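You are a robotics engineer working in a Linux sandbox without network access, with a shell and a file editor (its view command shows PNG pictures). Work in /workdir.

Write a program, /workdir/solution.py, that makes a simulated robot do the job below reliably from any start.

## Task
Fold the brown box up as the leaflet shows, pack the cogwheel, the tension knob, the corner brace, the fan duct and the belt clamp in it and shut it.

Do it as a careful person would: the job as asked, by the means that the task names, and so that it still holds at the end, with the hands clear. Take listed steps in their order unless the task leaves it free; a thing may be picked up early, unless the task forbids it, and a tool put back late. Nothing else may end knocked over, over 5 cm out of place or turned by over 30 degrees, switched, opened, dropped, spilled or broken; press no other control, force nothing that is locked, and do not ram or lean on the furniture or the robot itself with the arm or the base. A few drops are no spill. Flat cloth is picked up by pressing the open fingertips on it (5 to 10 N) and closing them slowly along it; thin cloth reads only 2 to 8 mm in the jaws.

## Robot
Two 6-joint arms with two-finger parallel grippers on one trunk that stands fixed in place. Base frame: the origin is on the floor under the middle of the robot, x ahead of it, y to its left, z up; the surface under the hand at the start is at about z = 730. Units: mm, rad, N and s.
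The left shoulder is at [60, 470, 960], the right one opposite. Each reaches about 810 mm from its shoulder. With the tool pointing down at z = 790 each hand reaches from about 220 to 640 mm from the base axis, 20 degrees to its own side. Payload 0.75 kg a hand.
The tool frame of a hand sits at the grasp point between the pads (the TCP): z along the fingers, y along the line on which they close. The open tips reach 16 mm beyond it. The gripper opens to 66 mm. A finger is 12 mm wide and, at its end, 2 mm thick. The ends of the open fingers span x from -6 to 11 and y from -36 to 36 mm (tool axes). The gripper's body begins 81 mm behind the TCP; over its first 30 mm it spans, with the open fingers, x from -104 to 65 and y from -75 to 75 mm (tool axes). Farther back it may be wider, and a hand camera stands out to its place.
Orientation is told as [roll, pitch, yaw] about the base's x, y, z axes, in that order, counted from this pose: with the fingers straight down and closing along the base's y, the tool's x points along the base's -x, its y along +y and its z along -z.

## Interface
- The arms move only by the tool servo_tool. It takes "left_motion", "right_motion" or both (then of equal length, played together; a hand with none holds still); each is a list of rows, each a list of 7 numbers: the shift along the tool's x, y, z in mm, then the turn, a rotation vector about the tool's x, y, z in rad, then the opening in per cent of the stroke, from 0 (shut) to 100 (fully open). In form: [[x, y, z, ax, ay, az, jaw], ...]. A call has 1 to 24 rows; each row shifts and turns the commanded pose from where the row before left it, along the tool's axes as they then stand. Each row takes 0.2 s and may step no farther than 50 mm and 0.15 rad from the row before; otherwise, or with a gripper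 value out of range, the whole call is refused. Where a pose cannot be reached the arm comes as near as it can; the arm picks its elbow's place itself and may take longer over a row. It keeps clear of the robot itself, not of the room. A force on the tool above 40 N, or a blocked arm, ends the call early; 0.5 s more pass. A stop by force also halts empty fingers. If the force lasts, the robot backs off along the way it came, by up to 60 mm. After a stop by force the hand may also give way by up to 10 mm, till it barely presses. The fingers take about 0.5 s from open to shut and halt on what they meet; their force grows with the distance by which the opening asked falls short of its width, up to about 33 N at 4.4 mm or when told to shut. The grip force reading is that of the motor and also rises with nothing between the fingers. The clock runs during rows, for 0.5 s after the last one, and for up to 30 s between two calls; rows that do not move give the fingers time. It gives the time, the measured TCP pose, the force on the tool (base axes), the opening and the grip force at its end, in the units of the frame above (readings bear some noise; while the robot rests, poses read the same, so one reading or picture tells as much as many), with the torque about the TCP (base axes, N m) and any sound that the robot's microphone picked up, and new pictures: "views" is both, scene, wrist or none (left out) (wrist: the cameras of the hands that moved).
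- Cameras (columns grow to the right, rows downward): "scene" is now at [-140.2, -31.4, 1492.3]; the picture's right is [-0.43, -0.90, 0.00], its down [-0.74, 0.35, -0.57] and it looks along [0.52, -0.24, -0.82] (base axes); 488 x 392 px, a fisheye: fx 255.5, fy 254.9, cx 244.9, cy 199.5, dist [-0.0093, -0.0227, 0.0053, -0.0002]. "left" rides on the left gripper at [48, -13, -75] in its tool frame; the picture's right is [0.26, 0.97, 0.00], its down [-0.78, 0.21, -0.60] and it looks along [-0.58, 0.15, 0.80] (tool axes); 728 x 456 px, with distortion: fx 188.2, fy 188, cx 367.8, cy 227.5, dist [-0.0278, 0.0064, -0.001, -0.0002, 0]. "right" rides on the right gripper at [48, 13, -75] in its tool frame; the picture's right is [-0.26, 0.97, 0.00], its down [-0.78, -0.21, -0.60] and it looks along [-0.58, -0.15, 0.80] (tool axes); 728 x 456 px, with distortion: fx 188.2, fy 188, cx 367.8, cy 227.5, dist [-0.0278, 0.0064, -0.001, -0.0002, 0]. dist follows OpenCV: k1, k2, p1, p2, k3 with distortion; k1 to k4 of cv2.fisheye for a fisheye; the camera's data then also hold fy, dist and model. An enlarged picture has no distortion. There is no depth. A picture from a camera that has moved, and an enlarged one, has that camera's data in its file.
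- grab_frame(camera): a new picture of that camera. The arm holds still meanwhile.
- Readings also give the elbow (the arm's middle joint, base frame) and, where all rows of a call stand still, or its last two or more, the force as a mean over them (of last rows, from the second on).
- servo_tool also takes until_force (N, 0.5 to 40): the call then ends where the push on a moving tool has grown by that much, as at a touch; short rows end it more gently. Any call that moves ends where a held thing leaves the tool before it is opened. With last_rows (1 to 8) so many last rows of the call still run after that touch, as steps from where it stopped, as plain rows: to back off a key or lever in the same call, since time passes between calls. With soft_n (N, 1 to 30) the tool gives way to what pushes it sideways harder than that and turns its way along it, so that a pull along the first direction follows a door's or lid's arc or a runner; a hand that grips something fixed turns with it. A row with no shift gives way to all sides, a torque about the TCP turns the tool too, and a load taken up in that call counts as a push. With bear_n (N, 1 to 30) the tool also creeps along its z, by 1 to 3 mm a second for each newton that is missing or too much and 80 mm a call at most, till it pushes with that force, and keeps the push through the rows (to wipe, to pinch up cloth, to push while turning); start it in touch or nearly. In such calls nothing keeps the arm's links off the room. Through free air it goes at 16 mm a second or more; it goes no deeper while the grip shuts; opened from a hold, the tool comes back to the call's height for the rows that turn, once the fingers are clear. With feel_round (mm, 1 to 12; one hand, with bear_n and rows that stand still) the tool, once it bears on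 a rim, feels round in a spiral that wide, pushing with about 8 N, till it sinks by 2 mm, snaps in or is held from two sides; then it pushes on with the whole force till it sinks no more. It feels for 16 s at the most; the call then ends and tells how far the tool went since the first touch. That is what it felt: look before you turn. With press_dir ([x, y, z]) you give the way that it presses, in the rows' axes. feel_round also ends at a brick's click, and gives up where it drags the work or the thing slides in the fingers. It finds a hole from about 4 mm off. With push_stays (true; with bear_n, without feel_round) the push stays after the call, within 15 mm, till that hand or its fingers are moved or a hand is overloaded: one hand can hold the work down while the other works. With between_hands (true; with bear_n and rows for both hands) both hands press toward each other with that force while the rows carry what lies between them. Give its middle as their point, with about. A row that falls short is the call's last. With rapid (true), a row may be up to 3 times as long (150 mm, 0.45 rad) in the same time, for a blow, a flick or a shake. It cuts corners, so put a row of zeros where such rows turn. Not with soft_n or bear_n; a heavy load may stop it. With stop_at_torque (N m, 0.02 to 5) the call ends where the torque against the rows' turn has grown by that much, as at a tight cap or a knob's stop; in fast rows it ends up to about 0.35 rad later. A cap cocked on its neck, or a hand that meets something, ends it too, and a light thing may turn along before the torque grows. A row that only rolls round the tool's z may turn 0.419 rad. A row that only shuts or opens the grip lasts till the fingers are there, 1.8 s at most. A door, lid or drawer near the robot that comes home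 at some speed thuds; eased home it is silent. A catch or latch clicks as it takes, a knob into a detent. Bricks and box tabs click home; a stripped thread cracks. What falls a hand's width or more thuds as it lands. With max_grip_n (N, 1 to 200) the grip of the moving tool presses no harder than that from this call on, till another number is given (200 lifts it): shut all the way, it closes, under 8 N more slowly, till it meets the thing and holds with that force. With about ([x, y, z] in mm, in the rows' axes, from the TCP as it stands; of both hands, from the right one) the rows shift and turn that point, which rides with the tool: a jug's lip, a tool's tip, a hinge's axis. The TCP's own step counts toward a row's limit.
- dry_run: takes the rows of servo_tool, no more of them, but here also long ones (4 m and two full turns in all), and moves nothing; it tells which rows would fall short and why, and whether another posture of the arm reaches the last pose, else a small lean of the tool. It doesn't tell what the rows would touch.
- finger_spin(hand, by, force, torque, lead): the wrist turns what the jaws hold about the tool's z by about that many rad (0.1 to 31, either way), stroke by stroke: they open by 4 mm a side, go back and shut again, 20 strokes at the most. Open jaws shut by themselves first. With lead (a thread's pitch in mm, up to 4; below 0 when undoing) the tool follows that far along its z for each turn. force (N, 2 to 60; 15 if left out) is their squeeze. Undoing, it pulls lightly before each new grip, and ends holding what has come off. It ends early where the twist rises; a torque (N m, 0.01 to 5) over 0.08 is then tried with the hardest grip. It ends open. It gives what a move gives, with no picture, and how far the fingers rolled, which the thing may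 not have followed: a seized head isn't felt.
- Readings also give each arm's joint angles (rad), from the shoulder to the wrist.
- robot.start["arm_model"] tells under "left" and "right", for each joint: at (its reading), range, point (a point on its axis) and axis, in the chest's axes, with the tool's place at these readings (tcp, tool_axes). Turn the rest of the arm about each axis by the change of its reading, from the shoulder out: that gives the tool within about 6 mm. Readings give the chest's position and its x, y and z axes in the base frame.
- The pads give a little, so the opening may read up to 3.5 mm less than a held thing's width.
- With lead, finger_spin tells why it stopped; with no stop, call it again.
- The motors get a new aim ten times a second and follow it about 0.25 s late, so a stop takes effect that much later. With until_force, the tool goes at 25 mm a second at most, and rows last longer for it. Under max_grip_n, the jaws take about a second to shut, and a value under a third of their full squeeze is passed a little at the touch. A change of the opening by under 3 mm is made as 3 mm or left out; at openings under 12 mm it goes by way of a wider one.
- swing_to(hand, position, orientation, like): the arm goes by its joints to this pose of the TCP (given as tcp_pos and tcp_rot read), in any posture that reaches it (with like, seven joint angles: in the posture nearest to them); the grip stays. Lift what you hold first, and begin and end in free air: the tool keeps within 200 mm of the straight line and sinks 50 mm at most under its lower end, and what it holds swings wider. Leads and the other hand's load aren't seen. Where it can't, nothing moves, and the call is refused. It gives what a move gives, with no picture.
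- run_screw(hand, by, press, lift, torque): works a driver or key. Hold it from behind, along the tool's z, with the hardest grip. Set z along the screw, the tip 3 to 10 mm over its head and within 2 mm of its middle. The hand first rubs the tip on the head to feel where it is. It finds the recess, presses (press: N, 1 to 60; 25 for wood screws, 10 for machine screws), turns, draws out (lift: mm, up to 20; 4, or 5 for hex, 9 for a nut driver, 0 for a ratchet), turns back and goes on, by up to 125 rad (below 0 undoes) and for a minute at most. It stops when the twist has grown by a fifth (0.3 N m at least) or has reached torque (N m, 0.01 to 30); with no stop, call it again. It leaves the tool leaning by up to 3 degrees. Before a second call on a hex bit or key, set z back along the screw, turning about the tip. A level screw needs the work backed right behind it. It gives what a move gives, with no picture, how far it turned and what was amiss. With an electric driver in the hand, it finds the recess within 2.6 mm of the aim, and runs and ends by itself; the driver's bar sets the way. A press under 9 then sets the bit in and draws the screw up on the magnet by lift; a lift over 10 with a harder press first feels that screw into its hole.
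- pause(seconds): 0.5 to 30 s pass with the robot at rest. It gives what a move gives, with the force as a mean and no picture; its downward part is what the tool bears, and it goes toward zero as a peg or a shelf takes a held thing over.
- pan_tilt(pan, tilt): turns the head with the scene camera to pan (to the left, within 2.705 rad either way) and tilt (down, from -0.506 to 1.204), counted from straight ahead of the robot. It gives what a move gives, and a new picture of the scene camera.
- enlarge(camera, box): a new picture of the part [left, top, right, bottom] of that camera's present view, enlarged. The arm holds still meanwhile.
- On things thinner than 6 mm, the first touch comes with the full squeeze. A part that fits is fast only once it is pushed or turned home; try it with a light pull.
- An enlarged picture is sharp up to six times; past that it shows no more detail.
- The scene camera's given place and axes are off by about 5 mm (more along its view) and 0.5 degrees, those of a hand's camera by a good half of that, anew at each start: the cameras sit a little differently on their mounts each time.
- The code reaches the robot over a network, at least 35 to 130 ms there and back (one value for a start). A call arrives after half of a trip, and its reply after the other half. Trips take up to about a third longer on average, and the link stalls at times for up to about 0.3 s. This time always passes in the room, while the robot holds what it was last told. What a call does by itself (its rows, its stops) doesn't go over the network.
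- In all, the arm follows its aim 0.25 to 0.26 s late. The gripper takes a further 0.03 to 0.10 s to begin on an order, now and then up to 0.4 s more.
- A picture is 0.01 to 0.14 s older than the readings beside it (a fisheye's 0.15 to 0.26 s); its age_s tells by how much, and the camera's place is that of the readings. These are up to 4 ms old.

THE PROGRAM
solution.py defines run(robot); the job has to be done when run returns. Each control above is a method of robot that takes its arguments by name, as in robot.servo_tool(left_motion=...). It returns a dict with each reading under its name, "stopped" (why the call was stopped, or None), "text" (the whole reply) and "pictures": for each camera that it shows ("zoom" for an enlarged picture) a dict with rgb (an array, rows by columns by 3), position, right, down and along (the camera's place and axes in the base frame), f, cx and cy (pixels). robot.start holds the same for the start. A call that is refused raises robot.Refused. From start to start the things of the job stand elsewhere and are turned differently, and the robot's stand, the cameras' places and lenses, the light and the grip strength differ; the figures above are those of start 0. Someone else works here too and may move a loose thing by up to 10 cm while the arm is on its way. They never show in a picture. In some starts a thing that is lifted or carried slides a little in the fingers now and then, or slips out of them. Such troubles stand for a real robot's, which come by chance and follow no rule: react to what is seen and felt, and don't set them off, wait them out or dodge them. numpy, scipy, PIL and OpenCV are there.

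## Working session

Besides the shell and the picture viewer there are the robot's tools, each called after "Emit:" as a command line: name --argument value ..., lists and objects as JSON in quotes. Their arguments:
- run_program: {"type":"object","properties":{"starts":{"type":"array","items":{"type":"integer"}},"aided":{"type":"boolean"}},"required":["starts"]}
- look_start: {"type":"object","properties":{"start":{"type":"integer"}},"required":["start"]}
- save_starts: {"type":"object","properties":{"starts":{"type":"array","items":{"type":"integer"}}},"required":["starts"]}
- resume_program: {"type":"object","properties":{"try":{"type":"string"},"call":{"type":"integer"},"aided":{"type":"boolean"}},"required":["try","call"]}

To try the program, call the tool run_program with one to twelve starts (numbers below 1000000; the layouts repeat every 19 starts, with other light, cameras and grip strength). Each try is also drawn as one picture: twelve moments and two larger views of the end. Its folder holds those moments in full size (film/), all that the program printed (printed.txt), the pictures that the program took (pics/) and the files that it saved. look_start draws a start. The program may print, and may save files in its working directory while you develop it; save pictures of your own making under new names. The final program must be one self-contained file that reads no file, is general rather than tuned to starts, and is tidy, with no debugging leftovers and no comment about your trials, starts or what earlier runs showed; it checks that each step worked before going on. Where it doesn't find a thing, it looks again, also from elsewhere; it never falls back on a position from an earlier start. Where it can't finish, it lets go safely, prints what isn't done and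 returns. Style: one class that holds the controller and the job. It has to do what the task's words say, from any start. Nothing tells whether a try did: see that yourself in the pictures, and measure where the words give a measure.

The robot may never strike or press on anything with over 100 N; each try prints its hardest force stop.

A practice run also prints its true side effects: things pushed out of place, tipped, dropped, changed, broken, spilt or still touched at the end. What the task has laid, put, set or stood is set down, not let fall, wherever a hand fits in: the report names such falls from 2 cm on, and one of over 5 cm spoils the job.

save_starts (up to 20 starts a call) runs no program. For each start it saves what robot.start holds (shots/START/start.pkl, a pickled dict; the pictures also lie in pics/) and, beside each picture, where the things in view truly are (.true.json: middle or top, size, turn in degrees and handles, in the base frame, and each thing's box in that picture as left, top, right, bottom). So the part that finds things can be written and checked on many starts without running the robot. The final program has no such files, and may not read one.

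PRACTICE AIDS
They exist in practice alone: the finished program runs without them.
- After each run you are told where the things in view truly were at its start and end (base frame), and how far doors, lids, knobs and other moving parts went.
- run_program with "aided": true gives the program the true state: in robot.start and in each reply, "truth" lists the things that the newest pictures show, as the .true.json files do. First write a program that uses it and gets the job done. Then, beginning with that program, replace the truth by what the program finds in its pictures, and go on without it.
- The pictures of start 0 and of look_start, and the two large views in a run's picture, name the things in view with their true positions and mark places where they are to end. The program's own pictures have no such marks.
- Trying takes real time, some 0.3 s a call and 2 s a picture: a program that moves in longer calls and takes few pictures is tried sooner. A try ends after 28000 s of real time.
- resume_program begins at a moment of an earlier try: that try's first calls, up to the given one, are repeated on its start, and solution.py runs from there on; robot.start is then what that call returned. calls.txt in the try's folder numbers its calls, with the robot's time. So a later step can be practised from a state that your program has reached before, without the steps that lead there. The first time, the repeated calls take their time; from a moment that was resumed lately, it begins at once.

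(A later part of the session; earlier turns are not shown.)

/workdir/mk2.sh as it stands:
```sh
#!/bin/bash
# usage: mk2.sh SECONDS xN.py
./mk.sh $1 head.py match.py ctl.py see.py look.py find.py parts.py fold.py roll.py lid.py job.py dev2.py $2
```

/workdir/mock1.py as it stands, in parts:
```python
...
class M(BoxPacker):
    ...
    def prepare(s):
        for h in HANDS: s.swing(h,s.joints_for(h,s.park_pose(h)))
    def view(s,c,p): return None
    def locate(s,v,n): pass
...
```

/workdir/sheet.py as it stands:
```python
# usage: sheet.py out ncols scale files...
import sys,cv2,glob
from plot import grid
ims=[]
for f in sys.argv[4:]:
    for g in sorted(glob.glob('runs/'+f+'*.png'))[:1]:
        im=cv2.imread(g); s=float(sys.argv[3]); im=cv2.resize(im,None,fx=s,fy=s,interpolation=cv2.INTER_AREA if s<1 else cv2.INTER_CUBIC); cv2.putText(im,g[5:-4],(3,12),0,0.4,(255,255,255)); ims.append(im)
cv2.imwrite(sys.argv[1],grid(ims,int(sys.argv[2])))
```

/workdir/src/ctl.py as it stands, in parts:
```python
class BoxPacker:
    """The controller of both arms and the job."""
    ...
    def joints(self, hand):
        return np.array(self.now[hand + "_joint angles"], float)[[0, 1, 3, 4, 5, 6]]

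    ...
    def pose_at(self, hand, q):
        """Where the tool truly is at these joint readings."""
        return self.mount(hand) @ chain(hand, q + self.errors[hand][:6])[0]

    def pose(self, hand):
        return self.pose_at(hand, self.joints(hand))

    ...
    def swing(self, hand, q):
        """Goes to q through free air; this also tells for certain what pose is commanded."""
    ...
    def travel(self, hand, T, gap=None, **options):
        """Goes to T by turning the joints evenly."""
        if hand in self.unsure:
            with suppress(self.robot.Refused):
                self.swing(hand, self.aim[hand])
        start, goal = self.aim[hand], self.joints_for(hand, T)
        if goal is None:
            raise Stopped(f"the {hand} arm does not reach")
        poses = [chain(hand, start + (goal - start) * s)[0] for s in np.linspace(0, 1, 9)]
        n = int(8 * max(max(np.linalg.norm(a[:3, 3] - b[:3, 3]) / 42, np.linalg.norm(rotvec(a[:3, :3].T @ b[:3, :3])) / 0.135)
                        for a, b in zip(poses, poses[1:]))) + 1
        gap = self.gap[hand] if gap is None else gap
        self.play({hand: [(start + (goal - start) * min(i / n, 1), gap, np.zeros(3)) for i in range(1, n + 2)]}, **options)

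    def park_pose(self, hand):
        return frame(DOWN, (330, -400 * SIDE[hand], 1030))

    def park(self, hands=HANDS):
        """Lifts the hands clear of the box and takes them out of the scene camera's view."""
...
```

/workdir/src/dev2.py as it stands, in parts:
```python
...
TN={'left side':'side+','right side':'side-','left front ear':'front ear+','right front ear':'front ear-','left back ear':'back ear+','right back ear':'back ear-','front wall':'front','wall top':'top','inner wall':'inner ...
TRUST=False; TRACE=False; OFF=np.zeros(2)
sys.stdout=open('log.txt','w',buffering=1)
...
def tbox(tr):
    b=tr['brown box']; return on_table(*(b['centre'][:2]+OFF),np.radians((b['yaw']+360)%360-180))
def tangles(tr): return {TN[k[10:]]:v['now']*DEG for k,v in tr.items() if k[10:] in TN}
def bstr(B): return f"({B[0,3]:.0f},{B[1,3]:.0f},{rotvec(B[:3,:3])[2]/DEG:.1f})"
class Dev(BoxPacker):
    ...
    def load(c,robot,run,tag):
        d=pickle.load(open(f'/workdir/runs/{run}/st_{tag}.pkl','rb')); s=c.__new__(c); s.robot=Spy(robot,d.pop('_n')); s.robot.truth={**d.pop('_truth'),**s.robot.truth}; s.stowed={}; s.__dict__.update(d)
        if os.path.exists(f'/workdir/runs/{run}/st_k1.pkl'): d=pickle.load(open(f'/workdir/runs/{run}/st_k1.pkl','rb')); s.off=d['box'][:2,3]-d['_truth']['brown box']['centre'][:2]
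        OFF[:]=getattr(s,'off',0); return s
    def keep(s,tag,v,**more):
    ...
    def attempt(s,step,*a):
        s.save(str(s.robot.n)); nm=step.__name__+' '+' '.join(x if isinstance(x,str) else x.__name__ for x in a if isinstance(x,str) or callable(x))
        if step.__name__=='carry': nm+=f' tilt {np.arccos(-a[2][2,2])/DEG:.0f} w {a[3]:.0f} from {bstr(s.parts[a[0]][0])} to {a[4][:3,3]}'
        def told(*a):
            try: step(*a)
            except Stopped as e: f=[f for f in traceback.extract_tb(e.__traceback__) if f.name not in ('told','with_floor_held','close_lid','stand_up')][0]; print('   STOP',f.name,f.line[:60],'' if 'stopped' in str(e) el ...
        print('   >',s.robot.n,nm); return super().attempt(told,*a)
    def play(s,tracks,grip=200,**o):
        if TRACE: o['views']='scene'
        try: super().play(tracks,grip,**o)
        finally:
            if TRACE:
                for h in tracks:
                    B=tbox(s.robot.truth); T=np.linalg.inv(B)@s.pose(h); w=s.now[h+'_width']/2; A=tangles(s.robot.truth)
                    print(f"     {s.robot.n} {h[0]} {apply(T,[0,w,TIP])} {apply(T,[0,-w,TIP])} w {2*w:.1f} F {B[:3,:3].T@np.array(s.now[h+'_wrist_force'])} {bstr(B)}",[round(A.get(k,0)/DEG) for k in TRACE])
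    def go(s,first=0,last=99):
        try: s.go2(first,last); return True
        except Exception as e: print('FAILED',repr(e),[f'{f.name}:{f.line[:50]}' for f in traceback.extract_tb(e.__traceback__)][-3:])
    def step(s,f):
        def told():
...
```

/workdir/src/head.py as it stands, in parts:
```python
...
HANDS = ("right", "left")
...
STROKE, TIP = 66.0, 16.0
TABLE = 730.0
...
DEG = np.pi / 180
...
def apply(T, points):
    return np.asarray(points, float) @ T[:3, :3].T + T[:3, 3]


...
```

Emit:
run_program --starts '[19,21,23,24]' --aided true

```text
start 19: the program ran to its end; ended at 2079 s after 848 calls; force stops 4, the hardest at 40 N; side effects: none; picture: runs/063_start19/film.png
truly, at the start (base frame, mm): brown box middle [358.0, -155.0, 731.0], turned 151.0 degrees; cogwheel middle [254.0, 258.0, 738.0], turned 2.0 degrees; brown box inside top [357.0, -156.0, 733.0], turned 151.0 degrees; tension knob middle [465.0, 136.0, 738.0], turned -57.0 degrees; corner brace middle [232.0, 28.0, 739.0], turned 146.0 degrees; fan duct middle [393.0, 99.0, 738.0], turned 47.0 degrees; belt clamp middle [322.0, 87.0, 738.0], turned 38.0 degrees; brown box front wall middle [409.0, -64.0, 731.0], turned to -0.0 degrees (shut 90.0, open 0.0); brown box right side middle [263.0, -101.0, 731.0], turned to -0.0 degrees (shut 90.0, open 0.0); brown box right front ear middle [316.0, -8.0, 731.0], turned to -0.0 degrees (shut 90.0, open 0.0); brown box wall top middle [422.0, -41.0, 731.0], turned to -0.0 degrees (shut 90.0, open 0.0); brown box inner wall middle [434.0, -19.0, 731.0], turned to -0.0 degrees (shut 90.0, open 0.0); bed spacer middle [340.0, 325.0, 738.0], turned -90.0 degrees; brown box back wall middle [307.0, -246.0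, 731.0], turned to -0.0 degrees (shut 90.0, open 0.0); top bearing middle [275.0, 310.0, 735.0], turned -90.0 degrees; brown box left side middle [453.0, -208.0, 731.0], turned to 0.0 degrees (shut 90.0, open 0.0)
truly, at the end (base frame, mm): brown box middle [394.0, 191.0, 731.0], turned 172.0 degrees; cogwheel middle [438.0, 142.0, 741.0], turned 132.0 degrees; brown box inside top [394.0, 189.0, 733.0], turned 172.0 degrees; tension knob middle [340.0, 156.0, 741.0], turned -16.0 degrees; corner brace middle [348.0, 213.0, 742.0], turned 176.0 degrees; fan duct middle [392.0, 177.0, 741.0], turned 83.0 degrees; belt clamp middle [445.0, 204.0, 741.0], turned 174.0 degrees; brown box lid flap middle [382.0, 104.0, 916.0], turned to 91.2 degrees (shut 90.0, open 0.0); brown box lid middle [380.0, 83.0, 841.0], turned to 45.7 degrees (shut 90.0, open 0.0); brown box wall top middle [405.0, 268.0, 776.0], turned to 93.9 degrees (shut 90.0, open 0.0); brown box front wall middle [405.0, 272.0, 754.0], turned to 89.4 degrees (shut 90.0, open 0.0); brown box inner wall middle [404.0, 265.0, 754.0], turned to 85.2 degrees (shut 90.0, open 0.0); brown box left front ear middle [461.0, 261.0, 753.0], turned to 89.6 degrees (shut 90.0, open 0.0); brown box left lid wing middle [463.0, 89.0, 843.0], turned to 89.5 degrees (shut 90.0, open 0.0); brown box right lid wing middle [300.0, 111.0, 843.0], turned to 88.9 degrees (shut 90.0, open 0.0); brown box right front ear middle [348.0, 276.0, 753.0], turned to 89.6 degrees (shut 90.0, open 0.0)
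truly, parts that move: brown box front wall turns from 90 (shut) to 0 (open) degrees: -0 at the start, -0.1 to 92.8 on the way, 89.4 at the end; brown box right side turns from 90 (shut) to 0 (open) degrees: -0 at the start, -0 to 146.4 on the way, 91.5 at the end; brown box right front ear turns from 90 (shut) to 0 (open) degrees: -0 at the start, -24 to 148.3 on the way, 89.6 at the end; brown box wall top turns from 90 (shut) to 0 (open) degrees: -0 at the start, -0 to 97.5 on the way, 93.9 at the end; brown box inner wall turns from 90 (shut) to 0 (open) degrees: -0 at the start, -0 to 109 on the way, 85.2 at the end; brown box back wall turns from 90 (shut) to 0 (open) degrees: -0 at the start, -0.8 to 87.7 on the way, 57.8 at the end; brown box left side turns from 90 (shut) to 0 (open) degrees: 0 at the start, 0 to 139.7 on the way, 91.7 at the end; brown box left lid wing turns from 90 (shut) to 0 (open) degrees: 0 at the start, 0 to 154.5 on the way, 89.5 at the end

start 21: the program ran to its end; ended at 1222 s after 545 calls; force stops 2, the hardest at 41 N; side effects: none; picture: runs/063_start21/film.png
truly, at the start (base frame, mm): brown box middle [350.0, -135.0, 731.0], turned -155.0 degrees; cogwheel middle [547.0, 28.0, 738.0], turned 64.0 degrees; brown box inside top [351.0, -136.0, 733.0], turned -155.0 degrees; tension knob middle [432.0, 163.0, 738.0], turned -47.0 degrees; corner brace middle [400.0, 86.0, 739.0], turned 57.0 degrees; fan duct middle [528.0, -46.0, 738.0], turned -59.0 degrees; belt clamp middle [266.0, 102.0, 738.0], turned 69.0 degrees; brown box back wall middle [394.0, -229.0, 731.0], turned to -0.0 degrees (shut 90.0, open 0.0); brown box left side middle [449.0, -88.0, 731.0], turned to 0.0 degrees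 (shut 90.0, open 0.0); brown box left back ear middle [493.0, -182.0, 731.0], turned to 0.0 degrees (shut 90.0, open 0.0); brown box right side middle [251.0, -181.0, 731.0], turned to 0.0 degrees (shut 90.0, open 0.0); brown box right back ear middle [295.0, -275.0, 731.0], turned to 0.0 degrees (shut 90.0, open 0.0); top bearing middle [325.0, 260.0, 735.0], turned -90.0 degrees; hand knob middle [265.0, 260.0, 739.0], turned -90.0 degrees; brown box front wall middle [306.0, -40.0, 731.0], turned to -0.0 degrees (shut 90.0, open 0.0); brown box lid middle [436.0, -319.0, 731.0], turned to -0.0 degrees (shut 90.0, open 0.0)
truly, at the end (base frame, mm): brown box middle [318.0, -175.0, 732.0], turned 179.0 degrees; cogwheel middle [547.0, 28.0, 738.0], turned 64.0 degrees; brown box inside top [318.0, -176.0, 733.0], turned 179.0 degrees; tension knob middle [432.0, 163.0, 738.0], turned -47.0 degrees; corner brace middle [275.0, 160.0, 739.0], turned 30.0 degrees; fan duct middle [337.0, 180.0, 738.0], turned 30.0 degrees; belt clamp middle [536.0, 182.0, 738.0], turned -150.0 degrees; brown box left front ear middle [382.0, -99.0, 759.0], turned to 91.7 degrees (shut 90.0, open 0.0); brown box left side middle [409.0, -176.0, 754.0], turned to 78.9 degrees (shut 90.0, open 0.0); brown box inner wall middle [320.0, -75.0, 791.0], turned to 59.8 degrees (shut 90.0, open 0.0); brown box wall top middle [320.0, -64.0, 770.0], turned to 13.7 degrees (shut 90.0, open 0.0); brown box front wall middle [320.0, -79.0, 749.0], turned to 51.4 degrees (shut 90.0, open 0.0); brown box left back ear middle [383.0, -253.0, 758.0], turned to 92.5 degrees (shut 90.0, open 0.0); brown box right front ear middle [260.0, -95.0, 756.0], turned to 89.6 degrees (shut 90.0, open 0.0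); brown box right side middle [230.0, -173.0, 754.0], turned to 85.1 degrees (shut 90.0, open 0.0); brown box back wall middle [316.0, -279.0, 732.0], turned to -0.0 degrees (shut 90.0, open 0.0)
truly, parts that move: brown box back wall turns from 90 (shut) to 0 (open) degrees: -0 at the start, -0.9 to 1 on the way, -0 at the end; brown box left side turns from 90 (shut) to 0 (open) degrees: 0 at the start, 0 to 140.1 on the way, 78.9 at the end; brown box left back ear turns from 90 (shut) to 0 (open) degrees: 0 at the start, -8.5 to 155.3 on the way, 92.5 at the end; brown box right side turns from 90 (shut) to 0 (open) degrees: 0 at the start, 0 to 142.4 on the way, 85.1 at the end; brown box right back ear turns from 90 (shut) to 0 (open) degrees: 0 at the start, -13.4 to 153.7 on the way, 91.5 at the end; brown box front wall turns from 90 (shut) to 0 (open) degrees: -0 at the start, -0.1 to 92.2 on the way, 51.4 at the end; brown box lid turns from 90 (shut) to 0 (open) degrees: -0 at the start, -0.3 to 0.1 on the way, 0 at the end; brown box right lid wing turns from 90 (shut) to 0 (open) degrees: 0 at the start, 0 to 0 on the way, 0 at the end

start 23: the program ran to its end; ended at 2048 s after 866 calls; force stops 4, the hardest at 45 N; side effects: none; picture: runs/063_start23/film.png
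truly, at the start (base frame, mm): brown box middle [350.0, -141.0, 731.0], turned 165.0 degrees; cogwheel middle [459.0, 105.0, 738.0], turned 20.0 degrees; brown box inside top [350.0, -142.0, 733.0], turned 165.0 degrees; tension knob middle [385.0, 124.0, 738.0], turned 110.0 degrees; corner brace middle [350.0, 237.0, 739.0], turned -96.0 degrees; fan duct middle [529.0, 185.0, 738.0], turned -88.0 degrees; belt clamp middle [307.0, 127.0, 738.0], turned -105.0 degrees; brown box front wall middle [377.0, -40.0, 731.0], turned to -0.0 degrees (shut 90.0, open 0.0); brown box right side middle [245.0, -113.0, 731.0], turned to -0.0 degrees (shut 90.0, open 0.0); brown box wall top middle [384.0, -15.0, 731.0], turned to -0.0 degrees (shut 90.0, open 0.0); bed spacer middle [390.0, 325.0, 738.0], turned -90.0 degrees; brown box right front ear middle [272.0, -10.0, 731.0], turned to -0.0 degrees (shut 90.0, open 0.0); brown box inner wall middle [390.0, 10.0, 731.0], turned to -0.0 degrees (shut 90.0, open 0.0); brown box left side middle [456.0, -169.0, 731.0], turned to 0.0 degrees (shut 90.0, open 0.0); top bearing middle [325.0, 310.0, 735.0], turned -90.0 degrees; brown box back wall middle [324.0, -242.0, 731.0], turned to -0.0 degrees (shut 90.0, open 0.0)
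truly, at the end (base frame, mm): brown box middle [344.0, 199.0, 731.0], turned 178.0 degrees; cogwheel middle [292.0, 170.0, 741.0], turned 3.0 degrees; brown box inside top [344.0, 198.0, 733.0], turned 178.0 degrees; tension knob middle [394.0, 223.0, 741.0], turned 146.0 degrees; corner brace middle [394.0, 171.0, 742.0], turned -1.0 degrees; fan duct middle [346.0, 201.0, 741.0], turned -92.0 degrees; belt clamp middle [297.0, 227.0, 741.0], turned -1.0 degrees; brown box wall top middle [347.0, 278.0, 776.0], turned to 92.5 degrees (shut 90.0, open 0.0); bed plate middle [315.0, 395.0, 734.0], turned -94.0 degrees; bed spacer middle [390.0, 425.0, 738.0], turned -90.0 degrees; bed spacer middle [390.0, 375.0, 738.0], turned -90.0 degrees; brown box front wall middle [347.0, 281.0, 754.0], turned to 89.4 degrees (shut 90.0, open 0.0); brown box right front ear middle [288.0, 280.0, 754.0], turned to 89.6 degrees (shut 90.0, open 0.0); brown box inner wall middle [346.0, 274.0, 754.0], turned to 86.5 degrees (shut 90.0, open 0.0); bed spacer middle [390.0, 325.0, 738.0], turned -90.0 degrees; top bearing middle [325.0, 310.0, 735.0], turned -90.0 degrees
truly, parts that move: brown box front wall turns from 90 (shut) to 0 (open) degrees: -0 at the start, -0.1 to 91.1 on the way, 89.4 at the end; brown box right side turns from 90 (shut) to 0 (open) degrees: -0 at the start, -0 to 142.6 on the way, 89.5 at the end; brown box wall top turns from 90 (shut) to 0 (open) degrees: -0 at the start, -0 to 97.3 on the way, 92.5 at the end; brown box right front ear turns from 90 (shut) to 0 (open) degrees: -0 at the start, -13.6 to 146.2 on the way, 89.6 at the end; brown box inner wall turns from 90 (shut) to 0 (open) degrees: -0 at the start, -0.1 to 109.3 on the way, 86.5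 at the end; brown box left side turns from 90 (shut) to 0 (open) degrees: 0 at the start, 0 to 143.2 on the way, 90.3 at the end; brown box back wall turns from 90 (shut) to 0 (open) degrees: -0 at the start, -1.2 to 12.4 on the way, 8.3 at the end; brown box lid flap turns from 90 (shut) to 0 (open) degrees: 0 at the start, 0 to 157.7 on the way, 89.8 at the end

start 24: the program ran to its end; ended at 1431 s after 596 calls; force stops 3, the hardest at 41 N; side effects: none; picture: runs/063_start24/film.png
truly, at the start (base frame, mm): brown box middle [335.0, -94.0, 731.0], turned 172.0 degrees; cogwheel middle [511.0, 274.0, 738.0], turned -123.0 degrees; brown box inside top [335.0, -95.0, 733.0], turned 172.0 degrees; tension knob middle [527.0, 43.0, 738.0], turned 127.0 degrees; corner brace middle [401.0, 141.0, 739.0], turned -25.0 degrees; fan duct middle [302.0, 245.0, 738.0], turned 179.0 degrees; belt clamp middle [587.0, 135.0, 738.0], turned -148.0 degrees; bed arm middle [482.0, 424.0, 744.0], turned -88.0 degrees; bed spacer middle [390.0, 375.0, 738.0], turned -90.0 degrees; bed spacer middle [390.0, 425.0, 738.0], turned -90.0 degrees; bed spacer middle [390.0, 475.0, 738.0], turned -90.0 degrees; top bearing middle [325.0, 360.0, 735.0], turned -90.0 degrees; bed plate middle [315.0, 445.0, 734.0], turned -94.0 degrees; lift leaflet middle [689.0, 540.0, 863.0], turned -90.0 degrees; hand knob middle [265.0, 360.0, 739.0], turned -90.0 degrees; brown box right side middle [227.0, -77.0, 731.0], turned to -0.0 degrees (shut 90.0, open 0.0)
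truly, at the end (base frame, mm): brown box middle [327.0, -174.0, 732.0], turned -179.0 degrees; cogwheel middle [511.0, 274.0, 738.0], turned -123.0 degrees; brown box inside top [327.0, -175.0, 733.0], turned -179.0 degrees; tension knob middle [527.0, 43.0, 738.0], turned 127.0 degrees; corner brace middle [401.0, 141.0, 739.0], turned -25.0 degrees; fan duct middle [302.0, 245.0, 738.0], turned 179.0 degrees; belt clamp middle [587.0, 135.0, 738.0], turned -148.0 degrees; brown box left side middle [416.0, -173.0, 754.0], turned to 84.7 degrees (shut 90.0, open 0.0); brown box left front ear middle [386.0, -95.0, 757.0], turned to 90.0 degrees (shut 90.0, open 0.0); brown box inner wall middle [326.0, -83.0, 784.0], turned to 71.2 degrees (shut 90.0, open 0.0); brown box wall top middle [326.0, -64.0, 771.0], turned to 27.8 degrees (shut 90.0, open 0.0); brown box front wall middle [326.0, -78.0, 750.0], turned to 52.5 degrees (shut 90.0, open 0.0); brown box left back ear middle [391.0, -251.0, 756.0], turned to 91.5 degrees (shut 90.0, open 0.0); brown box right front ear middle [266.0, -95.0, 756.0], turned to 87.2 degrees (shut 90.0, open 0.0); brown box back wall middle [328.0, -278.0, 731.0], turned to -0.0 degrees (shut 90.0, open 0.0); brown box right side middle [239.0, -175.0, 754.0], turned to 85.4 degrees (shut 90.0, open 0.0)
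truly, parts that move: brown box right side turns from 90 (shut) to 0 (open) degrees: -0 at the start, -0 to 142.8 on the way, 85.4 at the end; brown box lid flap turns from 90 (shut) to 0 (open) degrees: 0 at the start, 0 to 0 on the way, 0 at the end; brown box lid turns from 90 (shut) to 0 (open) degrees: -0 at the start, -0.4 to 0.2 on the way, 0 at the end; brown box left lid wing turns from 90 (shut) to 0 (open) degrees: 0 at the start, 0 to 0.1 on the way, 0.1 at the end; brown box front wall turns from 90 (shut) to 0 (open) degrees: -0 at the start, -0.1 to 92.5 on the way, 52.5 at the end; brown box wall top turns from 90 (shut) to 0 (open) degrees: -0 at the start, -0 to 59.3 on the way, 27.8 at the end; brown box left side turns from 90 (shut) to 0 (open) degrees: 0 at the start, 0 to 141.7 on the way, 84.7 at the end; brown box back wall turns from 90 (shut) to 0 (open) degrees: -0 at the start, -1.2 to 2 on the way, -0 at the end
```

```bash
cd /workdir; ./lg 063
```

```text
##### 063_start19 
== 0 finding the box (call 0) off [-1.5 -0.8] (357,-156,-29.2)
== 1 clearing the box's way (call 23)
== 2 the far side (call 24) (357,-156,-29.2) [1] > 27 lever side+ (350,-154,-28.9) [11]true[15] > 43 lever side+ (342,-150,-29.0) [24] > 59 lever side+ (328,-145,-28.2) [38] > 75 stand_up side+ (326,-148,-28.0) [84]
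== 3 the near side (call 89) > 92 carry corner brace left tilt 20 w 40 from (232,27,144.0) to [350.2 182.3 752.1]
corner brace:  (229,27,146.0) (array([230.5,  27.2]), 146.0, 0) > 106 shift (388,-162,-0.1) [4]true[0] > 115 lever side- (395,-160,-0.8) [18] > 131 lever side- (402,-161,-1.2) [34] > 147 stand_up side- (402,-161,-1.4) [87]
== 4 the front ears (call 162) > 165 shift (366,-184,0.0) [0] > 174 turn_ear front ear+ (366,-189,1.5) [89] (366,-189,1.5) [-10] > 191 turn_ear front ear- > 203 shift (365,-186,0.0) [86]
== 5 the back ears (call 212) (365,-187,0.3) [-2] > 216 turn_ear back ear+ (367,-189,0.4) [93] (366,-189,0.1) [-9] > 233 turn_ear back ear- (362,-185,3.8) [88]
== 6 the front wall (call 247) > 250 carry fan duct left tilt 0 w 38 from (390,97,46.0) to [486.9 236.  751. ]
fan duct:  (391,99,46.0) (array([391.5,  98.2]), 47.0, 0) > 262 carry belt clamp left tilt 0 w 24 from (320,85,-138.0) to [280. 140. 751.]
belt clamp:  (319,87,38.0) (array([320.5,  86.2]), 38.0, 0) > 276 shift (337,-133,0.6) [0,0,1] > 287 lever inner (337,-149,1.6) [4,0,6]true[0,0,10] > 305 with_floor_held lift_front (337,-149,1.6) [50,10,3]true[50,1,12] > 325 with_floor_held roll_front :: 336 ["left hand out of reach, approached as far as the arm can: row 2 (row 2: the arm would meet the robot's body; short by 5.0 mm and 0.0 rad)"] STOP roll_front force = self.sink(hand, raised(T, -deeper), gap, 10) out of reach > 345 shift (337,-133,0.4) [51,61,14]true[52,53,20] > 356 with_floor_held roll_front :: 368 ['heard: click, click'] (338,-132,0.6) [90,90,89]true[89,80,98] > 383 press (338,-132,0.4) [90,94,85]true[89,90,89]
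== 7 the far wing (call 393) (338,-132,0.6) [2] > 397 lever wing+ (329,-131,-1.4) [17] > 414 lever wing+ > 430 shift (335,-132,-0.3) [29]true[33] > 439 stand_up wing+ (334,-133,0.3) [93]
== 8 the near wing (call 454) > 457 shift (391,-163,0.6) [4]true[0] > 466 lever wing- (399,-163,1.4) [4]true[0] > 482 lever wing- > 497 shift (394,-163,0.0) [4]true[0] > 506 lever wing- (402,-163,1.1) [6] > 522 lever wing- > 537 shift (395,-162,0.0) [24] > 546 lever wing- > 561 shift (396,-164,0.0) [30] > 570 stand_up wing- (402,-165,-0.4) [88]
== 9 the tuck flap (call 584) (402,-166,-0.3) [0] > 588 lever flap (399,-157,-0.9) [0] > 604 lever flap (402,-148,-1.0) [19] > 620 lever flap > 635 shift (394,-161,0.0) [34] > 644 stand_up flap (393,-161,-0.1) [91]
== 10 packing (call 658) > 661 shift (344,-14,-0.1) [] > 672 carry tension knob left tilt 0 w 33 from (462,134,174.0) to [296.  -45.9 754.5]
tension knob:  (464,136,-18.0) (array([463.5, 135.2]), -57.0, 0) (344,-14,-0.1) [] > 688 carry belt clamp left tilt 0 w 24 from (277,141,-62.0) to [392.1  12.  754.5]
belt clamp:  (276,142,118.0) (array([276.5, 142.2]), 120.0, 0) (344,-14,-0.1) [] > 704 carry corner brace left tilt 0 w 40 from (339,199,118.0) to [311.1  12.1 754.5]
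corner brace:  (339,202,118.0) (array([339.5, 200.2]), 119.0, 0) (344,-14,-0.1) [] > 720 carry fan duct left tilt 0 w 38 from (478,235,62.0) to [352.1 -17.  754.5]
fan duct:  (481,239,60.0) (array([481.5, 237.2]), 60.0, 0) (344,-14,-0.2) [] > 736 carry cogwheel left tilt 20 w 40 from (253,256,-128.0) to [386.6 -46.1 755.6]
cogwheel:  (251,258,102.0) (array([252.5, 257.2]), 2.0, 0) (344,-14,-0.1) []
== 11 shutting the lid (call 752) (345,-13,-0.2) [0,0] > 757 close_lid (347,0,-1.7) [58,31]true[88,46] > 778 close_lid !! 784 (right hand):  40 N STOP sweep_lid self.move(hand, arc, 45, rest=2) (349,5,-1.1) [48,41]true[88,45] > 793 close_lid !! 800 (right hand):  40 N STOP sweep_lid self.move(hand, arc, 45, rest=2) ?? locate 806 q 0.87 moved 44 (357,48,-3.6) (359,50,-3.0) [48,42]true[88,45] > 809 close_lid !! 816 (right hand):  40 N STOP sweep_lid self.move(hand, arc, 45, rest=2) ?? locate 822 q 0.48 moved 37 (379,81,0.8) ?? locate 822 q 0.89 moved 67 (376,115,-6.0) (377,117,-5.7) [40,53]true[88,46] > 825 close_lid !! 832 (right hand):  40 N STOP sweep_lid self.move(hand, arc, 45, rest=2) ?? locate 838 q 0.47 moved 49 (401,160,0.2) ?? locate 838 q 0.87 moved 75 (394,190,-6.6) (394,193,-7.4) [38,55]true[58,46] err(1,3,0.6) > 841 close_lid STOP sweep_lid self.move(hand, arc, 45, rest=2) the right arm does not reach FAILED Unfinished('the lid is not shut') ['attempt:step(*args)', 'told:try: f()', 'shut:raise Unfinished("the lid is not shut")']
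##### 063_start21 
== 0 finding the box (call 0) off [6.  0.6] (356,-134,24.6)
== 1 clearing the box's way (call 23) > 24 carry fan duct left tilt 40 w 40 from (535,-46,-56.0) to [331.1 174.9 751.1]
fan duct:  (534,-45,-60.0) (array([534. , -45.4]), -59.0, 0)
== 2 the far side (call 36) (356,-135,24.7) [1] > 40 lever side+ (344,-141,24.3) [10]true[14] > 58 lever side+ (332,-146,23.8) [26]true[30] > 76 lever side+ (311,-157,26.1) [47] > 94 stand_up side+ (307,-160,26.1) [84]
== 3 the near side (call 109) > 113 shift (386,-162,0.0) [2] > 122 lever side- (392,-161,-0.7) [19] > 138 lever side- (403,-161,-1.6) [28] > 154 stand_up side- (400,-162,-2.1) [84]
== 4 the front ears (call 168) > 171 shift (362,-185,-0.3) [0] > 180 turn_ear front ear+ (365,-195,5.0) [85] (365,-195,5.1) [1] > 197 turn_ear front ear- (358,-201,0.4) [88]
== 5 the back ears (call 211) (357,-203,0.4) [-1] > 215 turn_ear back ear+ > 227 shift (360,-187,0.4) [93] (360,-188,0.7) [1] > 240 turn_ear back ear- (354,-191,1.0) [91]
== 6 the front wall (call 254) > 257 carry belt clamp left tilt 0 w 24 from (273,102,72.0) to [540. 180. 751.]
belt clamp:  (271,103,68.0) (array([272. , 102.6]), 69.0, 0) > 270 carry corner brace left tilt 0 w 40 from (407,85,58.0) to [287.5 147.  751. ]
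corner brace:  (405,87,58.0) (array([406. ,  86.6]), 57.0, 0) > 284 shift (331,-133,0.1) [0,0,2] > 296 lever inner (331,-149,1.1) [0,0,3]true[0,0,7] > 315 lever inner > 330 shift (331,-133,0.4) [3,0,9]true[0,0,15] > 341 with_floor_held lift_front (331,-134,0.1) [50,11,2]true[49,1,17] > 361 with_floor_held roll_front !! 373 (left hand):  40 N STOP roll_front self.move(hand, [(pinched(10 - deeper, style), 0, -min(force > 382 shift > 390 shift > 398 shift > 406 shift > 414 shift > 422 shift > 430 shift > 438 shift (328,-146,-1.6) [50,64,6]true[51,12,60] > 449 with_floor_held roll_front !! 460 (left hand):  41 N STOP roll_front force = self.sink(hand, raised(T, -deeper), gap, 10) > 468 shift ?? locate 475 q 1.10 moved 47 (321,-175,-1.2) > 476 shift ?? locate 483 q 1.11 moved 47 (321,-175,-1.2) > 484 shift ?? locate 491 q 1.11 moved 47 (321,-175,-1.2) > 492 shift ?? locate 499 q 1.11 moved 47 (321,-175,-1.2) > 500 shift ?? locate 507 q 1.10 moved 47 (321,-175,-1.2) > 508 shift ?? locate 515 q 1.12 moved 45 (321,-173,-1.2) > 516 shift ?? locate 523 q 1.13 moved 45 (321,-173,-1.2) > 524 shift ?? locate 531 q 1.14 moved 45 (321,-173,-1.2) > 532 shift ?? locate 539 q 1.13 moved 45 (322,-173,-1.3) > 540 shift FAILED Unfinished('the box could not be slid to where the arms reach it') ['told:try: f()', 'fold_front:self.bring_to(FRONT_SPOT, "inner")', 'bring_to:raise Unfinished("the box could not be slid to whe']
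##### 063_start23 
== 0 finding the box (call 0) off [ 0.6 -0.2] (351,-141,-14.7)
== 1 clearing the box's way (call 23)
== 2 the far side (call 24) (351,-141,-14.7) [2] > 27 lever side+ (342,-140,-14.4) [14] > 43 lever side+ (334,-138,-14.7) [26] > 59 lever side+ (316,-137,-13.0) [48] > 75 stand_up side+ (314,-140,-13.2) [86]
== 3 the near side (call 90) > 93 shift (387,-160,-0.7) [0] > 102 lever side- (391,-160,-1.1) [12] > 118 lever side- (406,-161,-2.4) [24] > 134 lever side- > 149 shift (391,-163,-0.9) [46] > 158 stand_up side- (391,-165,-1.3) [85]
== 4 the front ears (call 172) > 175 shift (364,-183,-0.7) [-1] > 184 turn_ear front ear+ (365,-199,4.6) [84] (365,-198,4.6) [-1] > 201 turn_ear front ear- > 214 shift (364,-189,-0.3) [82]
== 5 the back ears (call 223) (364,-190,-0.4) [-2] > 227 turn_ear back ear+ > 239 shift (368,-186,-2.1) [86] (368,-186,-2.1) [1] > 252 turn_ear back ear- > 265 shift (362,-185,0.1) [81]
== 6 the front wall (call 274) > 277 shift (337,-133,0.0) [0,0,1] > 288 lever inner (337,-146,0.0) [0,0,3] > 306 lever inner > 321 shift (338,-132,0.0) [5,0,6]true[0,1,14] > 332 with_floor_held lift_front (339,-131,0.1) [50,13,1]true[49,3,15] > 352 with_floor_held roll_front (341,-128,-0.1) [90,87,89]true[90,76,102] > 382 press :: 385 ['heard: click, click'] (341,-128,-0.1) [90,94,84]
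== 7 the far wing (call 393) (341,-129,-0.1) [2] > 397 lever wing+ (340,-128,-0.5) [2] > 414 lever wing+ (342,-128,-0.6) [5] > 431 lever wing+ (333,-127,-1.9) [13]true[20] > 448 lever wing+ (328,-125,-3.3) [34] > 465 stand_up wing+ (331,-126,-4.2) [77] > 479 stand_up wing+ (334,-125,-5.0) [94]
== 8 the near wing (call 494) > 497 shift (391,-161,-1.6) [0] > 506 lever wing- !! 510 (right hand):  40 N STOP lever self.move(hand, [outside(9, 0.6), outside(0, 0.3)], 25, rest (391,-160,-1.6) [2] > 517 lever wing- (397,-160,-0.8) [1] > 533 lever wing- (397,-160,-0.2) [2] > 549 lever wing- (402,-160,0.2) [2] > 565 lever wing- !! 573 (right hand):  40 N STOP lever self.move(hand, [(T, max(gap - 12, 0), press) for T, gap in > 579 shift (390,-163,-0.4) [10]true[14] > 588 lever wing- !! 596 (right hand):  45 N STOP lever self.move(hand, [(T, max(gap - 12, 0), press) for T, gap in (396,-162,0.3) [24] > 603 lever wing- > 618 shift (388,-163,-0.4) [52] > 627 stand_up wing- (390,-164,-1.2) [85]
== 9 the tuck flap (call 641) (390,-165,-1.1) [4]true[0] > 645 lever flap (392,-159,-1.5) [21] > 661 lever flap (393,-152,-1.9) [35] > 677 stand_up flap (399,-154,-3.3) [94]
== 10 packing (call 691) > 694 shift (337,-10,-0.9) [] > 705 carry cogwheel left tilt 0 w 40 from (459,105,128.0) to [288.3 -40.8 754.5]
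cogwheel:  (460,107,18.0) (array([459.6, 104.8]), 20.0, 0) (337,-10,-0.9) [] > 721 carry tension knob left tilt 0 w 33 from (385,124,66.0) to [385.1  15.8 754.5]
tension knob:  (386,123,52.0) (array([385.6, 123.8]), 110.0, 0) (337,-10,-0.9) [] > 737 carry belt clamp left tilt 0 w 24 from (307,127,76.0) to [289.2  17.2 754.5]
belt clamp:  (307,126,74.0) (array([307.6, 126.8]), -105.0, 0) (337,-9,-1.1) [] > 753 carry fan duct left tilt 0 w 38 from (529,184,-94.0) to [329.4 -12.3 754.5]
fan duct:  (530,186,-88.0) (array([529.6, 184.8]), -88.0, 0) (337,-9,-1.1) [] > 769 carry corner brace left tilt 10 w 40 from (350,237,-96.0) to [367.1 -42.  755.3]
corner brace:  (351,236,-96.0) (array([350.6, 236.8]), -96.0, 0) (337,-9,-1.1) []
== 11 shutting the lid (call 783) (337,-9,-1.1) [1,0] > 788 close_lid !! 800 (right hand):  40 N STOP sweep_lid self.move(hand, arc, 45, rest=2) ?? locate 806 q 0.79 moved 4 (338,-5,0.1) (338,-5,-1.0) [12,25]true[0,34] > 809 close_lid ?? locate 821 q 0.39 moved 69 (287,42,-3.5) ?? locate 821 q 0.25 moved 151 (188,-8,37.4) ?? locate 823 q 0.45 moved 30 (354,20,3.1) ?? locate 823 q 0.48 moved 79 (353,73,3.2) ?? locate 825 q 0.50 moved 63 (343,58,6.5) ?? locate 825 q 0.44 moved 67 (342,61,6.1) ?? locate 827 q 0.42 moved 67 (286,37,3.1) ?? locate 827 q 0.40 moved 135 (286,119,0.7) ?? locate 829 q 0.47 moved 24 (353,15,3.6) ?? locate 829 q 0.50 moved 80 (354,73,-1.0) ?? locate 831 q 0.56 moved 68 (343,62,5.6) ?? locate 831 q 0.53 moved 67 (342,61,6.1) (343,62,5.6) [89,90]true[8,41] err(3,-136,7.6) q [43,7] ?? locate 836 q 0.45 moved 50 (345,112,5.3) ?? locate 836 q 0.54 moved 91 (342,154,-1.9) ?? locate 838 q 0.49 moved 10 (353,63,11.1) ?? locate 838 q 0.59 moved 138 (323,199,-3.6) (323,199,-3.6) [88,92]true[8,41] err(-21,-1,-1.6) q [33,50] (345,199,-2.2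) [13,35]true[8,41] ?? locate 847 q 0.78 moved 2 (343,197,-2.7) > 848 shift STOP shift style = self.easiest(hand, lambda style: [at(s, style) for s the right arm does not reach ?? locate 849 q 0.78 moved 0 (344,197,-2.4) > 850 shift STOP shift style = self.easiest(hand, lambda style: [at(s, style) for s the right arm does not reach ?? locate 851 q 0.77 moved 1 (342,198,-2.0) > 852 shift STOP shift style = self.easiest(hand, lambda style: [at(s, style) for s the right arm does not reach ?? locate 853 q 0.78 moved 1 (343,198,-2.5) > 854 shift STOP shift style = self.easiest(hand, lambda style: [at(s, style) for s the right arm does not reach ?? locate 855 q 0.77 moved 0 (343,198,-2.1) > 856 shift STOP shift style = self.easiest(hand, lambda style: [at(s, style) for s the right arm does not reach ?? locate 857 q 0.77 moved 0 (343,198,-2.5) > 858 shift STOP shift style = self.easiest(hand, lambda style: [at(s, style) for s the right arm does not reach ?? locate 859 q 0.78 moved 0 (343,198,-2.1) > 860 shift STOP shift style = self.easiest(hand, lambda style: [at(s, style) for s the right arm does not reach ?? locate 861 q 0.77 moved 0 (343,198,-2.5) > 862 shift STOP shift style = self.easiest(hand, lambda style: [at(s, style) for s the right arm does not reach ?? locate 863 q 0.78 moved 0 (343,198,-2.1) > 864 shift STOP shift style = self.easiest(hand, lambda style: [at(s, style) for s the right arm does not reach ?? locate 865 q 0.77 moved 0 (343,198,-2.5) > 866 shift STOP shift style = self.easiest(hand, lambda style: [at(s, style) for s the right arm does not reach FAILED Unfinished('the box could not be slid to where the arms reach it') ['told:try: f()', 'shut:self.bring_to(PACKING_SPOT, "lid")', 'bring_to:raise Unfinished("the box could not be slid to whe']
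##### 063_start24 
== 0 finding the box (call 0) off [0.1 4.9] (335,-89,-7.8)
== 1 clearing the box's way (call 23)
== 2 the far side (call 24) (337,-89,-7.8) [1] > 27 lever side+ (330,-90,-7.3) [15] > 43 lever side+ (318,-89,-7.0) [26] > 59 lever side+ (300,-88,-5.8) [37]true[41] > 75 stand_up side+ (296,-93,-5.4) [84]
== 3 the near side (call 90) > 93 shift (388,-165,-0.3) [3] > 102 lever side- (398,-165,-1.1) [20] > 118 lever side- (405,-165,-1.7) [34] > 134 stand_up side- (407,-167,-2.4) [85]
== 4 the front ears (call 148) > 151 shift (368,-184,-1.1) [-3] > 160 turn_ear front ear+ (371,-192,2.8) [87] (371,-192,2.8) [-1] err(3,-1,0.8) > 177 turn_ear front ear- ?? locate 189 q 1.02 moved 36 (346,-217,-13.7) > 190 shift (363,-187,-0.3) [77] > 199 turn_ear front ear- > 210 shift (362,-186,0.0) [80]
== 5 the back ears (call 219) (362,-186,0.1) [-2] > 223 turn_ear back ear+ (363,-185,-0.3) [92] (363,-185,-0.4) [-1] > 240 turn_ear back ear- (365,-183,-1.5) [75] > 254 turn_ear back ear- (358,-172,4.1) [87]
== 6 the front wall (call 266) > 269 shift (334,-134,0.4) [0,0,1] > 281 lever inner (333,-143,0.6) [1,0,0]true[0,1,7] > 300 lever inner (333,-150,0.7) [2,13,0]true[0,1,18] > 318 with_floor_held lift_front (334,-148,0.7) [41,25,9]true[48,3,20] > 338 with_floor_held roll_front :: 349 ["left hand out of reach, approached as far as the arm can: row 1 (row 1: the arm would meet the robot's body; short by 8.0 mm and 0.0 rad)"] STOP roll_front force = self.sink(hand, raised(T, -deeper), gap, 10) out of reach > 358 shift (335,-132,0.6) [55,38,7]true[52,17,38] q [82,98,56] > 370 with_floor_held roll_front (336,-129,0.4) [55,76,18]true[52,32,70] > 399 with_floor_held roll_front (337,-128,0.7) [56,76,19]true[52,33,71] > 427 with_floor_held roll_front (337,-127,0.7) [52,76,24]true[52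,33,71] > 455 with_floor_held roll_front !! 466 (left hand):  40 N STOP roll_front force = self.sink(hand, raised(T, -deeper), gap, 10) (332,-125,0.4) [55,76,9]true[52,21,71] > 478 with_floor_held roll_front !! 489 (left hand):  41 N STOP roll_front force = self.sink(hand, raised(T, -deeper), gap, 10) (332,-148,0.1) [54,76,18]true[52,28,71] > 500 with_floor_held roll_front !! 511 (left hand):  40 N STOP roll_front force = self.sink(hand, raised(T, -deeper), gap, 10) > 519 shift ?? locate 526 q 1.01 moved 38 (330,-168,0.8) > 527 shift ?? locate 534 q 1.01 moved 39 (330,-169,0.8) > 535 shift ?? locate 542 q 1.01 moved 39 (329,-168,1.3) > 543 shift ?? locate 550 q 1.02 moved 39 (329,-168,1.3) > 551 shift ?? locate 558 q 1.01 moved 39 (330,-169,0.8) > 559 shift ?? locate 566 q 1.00 moved 39 (330,-169,0.8) > 567 shift ?? locate 574 q 1.00 moved 39 (330,-169,0.8) > 575 shift ?? locate 582 q 1.01 moved 39 (330,-169,0.8) > 583 shift ?? locate 590 q 1.01 moved 39 (329,-168,1.3) > 591 shift FAILED Unfinished('the box could not be slid to where the arms reach it') ['told:try: f()', 'fold_front:self.bring_to(FRONT_SPOT, "inner")', 'bring_to:raise Unfinished("the box could not be slid to whe']
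```

```bash
cd /workdir
ls runs/063_start19/film runs/063_start19/pics | head -30; sed -n '332,337p;757,778p' runs/063_start19/calls.txt | cut -c1-200; python3 sheet.py v/a.png 3 0.6 063_start19/p0775_S 063_start19/p0778_W 063_start23/p0806_S 063_start23/p0809_W 063_start21/p0381_S 063_start21/p0397_S
```

```text
runs/063_start19/film:
00_0s.png
01_49s.png
02_98s.png
03_191s.png
04_308s.png
05_490s.png
06_719s.png
07_887s.png
08_1095s.png
09_1425s.png
10_1760s.png
11_2079s.png

runs/063_start19/pics:
000_left.json
000_left.png
000_right.json
000_right.png
000_scene.json
000_scene.png
003_scene.json
003_scene.png
004_zoom.json
004_zoom.png
005_right.json
005_right.png
006_right.json
006_right.png
008_right.json
332 843.4 s servo_tool
333 847.2 s servo_tool
334 849.4 s servo_tool
335 851.3 s servo_tool
336 852.3 s servo_tool
337 854.4 s servo_tool
757 1810.2 s servo_tool
758 1816.7 s servo_tool
759 1818.2 s servo_tool
760 1820.4 s servo_tool
761 1822.7 s servo_tool
762 1825.5 s servo_tool
763 1829.8 s servo_tool
764 1835.4 s pause
765 1838.5 s servo_tool
766 1842.3 s servo_tool
767 1845.0 s servo_tool
768 1850.5 s servo_tool
769 1855.9 s servo_tool
770 1856.8 s servo_tool
771 1858.9 s servo_tool
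772 1860.5 s servo_tool
773 1864.4 s servo_tool
774 1868.0 s servo_tool
775 1868.2 s enlarge
776 1872.5 s servo_tool
777 1872.6 s enlarge
778 1876.3 s servo_tool
```

View /workdir/v/a.png

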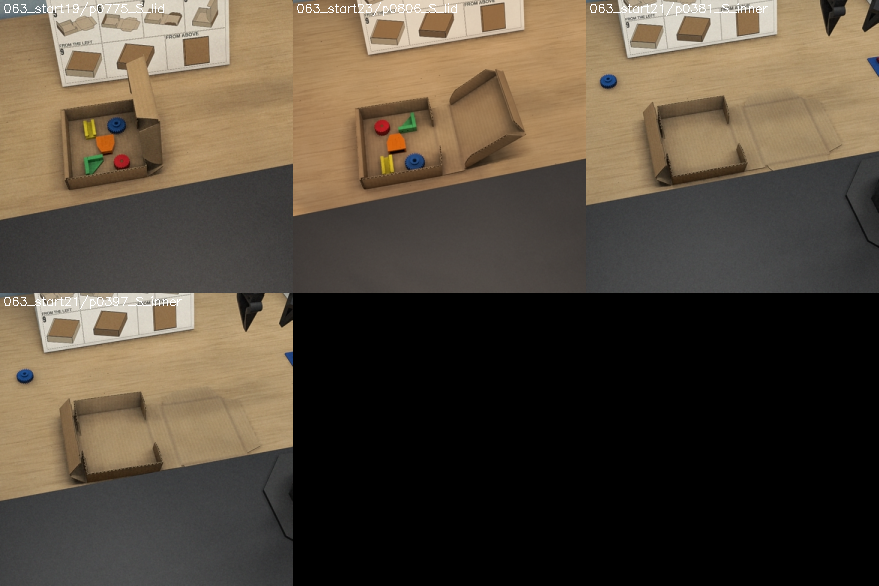

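```bash
cd /workdir && python3 - <<'E'
import pickle,glob,sys
exec(open('t2.py').read())
# is the right hand where it is aimed at, after the left hand's force stop?
for r,tags in (('063_start21',(361,382,398,438,449,468)),('063_start24',(338,358,370,399,478,500,519)),('063_start19',(325,345,356,757))):
    for t in tags:
        d=pickle.load(open(f'runs/{r}/st_{t}.pkl','rb')); p=BoxPacker.__new__(BoxPacker); p.__dict__.update(d)
        print(r,t,[(h,(p.pose(h)-p.pose_at(h,p.aim[h]))[:3,3]) for h in HANDS],p.unsure)
E
```

```text
063_start21 361 [('right', array([-3. , -1.1,  0.9])), ('left', array([-1.8,  2.3,  0.1]))] set()
063_start21 382 [('right', array([-3.5, -2.5, 10.5])), ('left', array([ 0.9, -1.2,  0.3]))] set()
063_start21 398 [('right', array([-4. , -2.7,  9. ])), ('left', array([-1.6,  0.4,  0.5]))] set()
063_start21 438 [('right', array([-4.4, -3.7,  9. ])), ('left', array([-2.7,  0.6,  2.4]))] set()
063_start21 449 [('right', array([ 0.5,  0.3, 18.1])), ('left', array([-2.8,  0.7,  2.9]))] set()
063_start21 468 [('right', array([-2.5, -3.2, 14.3])), ('left', array([ 0.2, -0.7, -0.3]))] set()
063_start24 338 [('right', array([-1.2, -0.7, -2.7])), ('left', array([-1.9,  2.5,  1.3]))] set()
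063_start24 358 [('right', array([ 0.5, -0.6,  0.4])), ('left', array([ 0. ,  0.6, -0. ]))] set()
063_start24 370 [('right', array([ 0.9,  0.1, -1.6])), ('left', array([-2. ,  1.2,  0.2]))] set()
063_start24 399 [('right', array([ 0.8,  0.2, -3.2])), ('left', array([-2.4,  1.6, -0.8]))] set()
063_start24 478 [('right', array([ 6.7,  3.6, 20.5])), ('left', array([-2.3,  1. , -1. ]))] set()
063_start24 500 [('right', array([ 6.8,  3.9, 25.5])), ('left', array([-3.5, -0.1,  3.3]))] set()
063_start24 519 [('right', array([-3.2, -0.9, 15.3])), ('left', array([-0.5,  1.1,  1.7]))] set()
063_start19 325 [('right', array([-0.5, -0.5,  1.1])), ('left', array([ 0.4, -0.3, -0.8]))] set()
063_start19 345 [('right', array([ 1.5, -0.3,  3.8])), ('left', array([-0.1,  1.1, -1.8]))] set()
063_start19 356 [('right', array([1.4, 0.1, 1.3])), ('left', array([-2.4,  2.3, -1.9]))] set()
063_start19 757 [('right', array([-1.8, -1.5,  1.9])), ('left', array([-1.7,  0.1, -1. ]))] set()
```

```bash
cd /workdir && python3 - <<'E'
s=open('src/ctl.py').read()
s=s.replace('''                for h in tracks:
                    self.aim[h], self.way[h], self.push[h] = self.joints(h)''','''                for h in HANDS:
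                    self.aim[h], self.way[h], self.push[h] = self.joints(h)''')
s=s.replace('''for i in range(1, n + 2)]}, **options)
''','''for i in range(1, n + 2)]}, **options)
        if np.linalg.norm((self.pose(hand) - T)[:3, 3]) > 9:
            self.swing(hand, goal)
''')
open('src/ctl.py','w').write(s)
s=open('src/dev2.py').read()
a=s.index('    def play(s,tracks'); b=s.index('    def go(s,first')
s=s[:a]+'''    def play(s,tracks,grip=200,**o):
        if not TRACE: return super().play(tracks,grip,**o)
        n=max(map(len,tracks.values())); low=all(s.pose_at(h,t[-1][0])[2,3]<TABLE+ZMAX for h,t in tracks.items()) and sys._getframe(1).f_code.co_name!='travel'
        k=max(1,round(n/CHUNK)) if low else 1
        for i in range(k):
            try: super().play({h:t[i*n//k:(i+1)*n//k] for h,t in tracks.items()},grip,**o,**({'views':'scene'} if low else {}))
            finally:
                for h in tracks if low else ():
                    B=tbox(s.robot.truth); T=np.linalg.inv(B)@s.pose(h); w=s.now[h+'_width']/2; A=tangles(s.robot.truth); r=lambda v:','.join(f'{x:.0f}' for x in v)
                    a,b=apply(T,[0,w,TIP]),apply(T,[0,-w,TIP]); tips=f'{r(a[1:])}' if abs(a[0]-b[0])>abs(a[1]-b[1]) and not FULL else f'{r(a[1-FULL:])}|{r(b[1-FULL:])}'
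                    print(f"     {s.robot.n}{h[0]} {tips} w{2*w:.0f} F{r((B[:3,:3].T@np.array(s.now[h+'_wrist_force']))[1-FULL:])} {bstr(B) if bstr(B)!=getattr(s,'lastB','') else ''}",r(A.get(k,0)/DEG for k in TRACE)); s.lastB=bstr(B)
'''+s[b:]
s=s.replace("TRUST=False; TRACE=False;","TRUST=False; TRACE=False; CHUNK=6; ZMAX=300; FULL=0;")
s=s.replace("OFF[:]=getattr(s,'off',0); return s","OFF[:]=getattr(s,'off',0); s.unsure=set(HANDS); return s")
open('src/dev2.py','w').write(s)
E
cat > src/x26.py <<'E'
def run(robot):
    global TRACE,CHUNK,ZMAX
    t=robot.start['clock']
    if t<1200:
        d=Dev.load(robot,'063_start24','370'); TRACE=('front','top','inner','side+','side-'); CHUNK=4; ZMAX=110
        d.attempt(d.with_floor_held,d.roll_front)
    else:
        d=Dev.load(robot,*(('063_start19','757') if abs(t-T19)<abs(t-T23) else ('063_start23','788'))); TRACE=('back','lid','flap','wing+','wing-'); CHUNK=8
        d.attempt(d.close_lid)
    TRACE=False; d.park(); robot.grab_frame(camera='scene')
E
echo "T19,T23=$(grep '^757 ' runs/063_start19/calls.txt | cut -d' ' -f2),$(grep '^788 ' runs/063_start23/calls.txt | cut -d' ' -f2)" >> src/x26.py; tail -1 src/x26.py; grep '^370 ' runs/063_start24/calls.txt; head -3 runs/063_start24/calls.txt; ./mk2.sh 1500 x26.py
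```

```text
T19,T23=1810.2,1846.4
370 975.6 s enlarge
1 2.0 s swing_to
2 3.5 s swing_to
3 4.8 s pan_tilt
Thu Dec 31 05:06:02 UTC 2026
```

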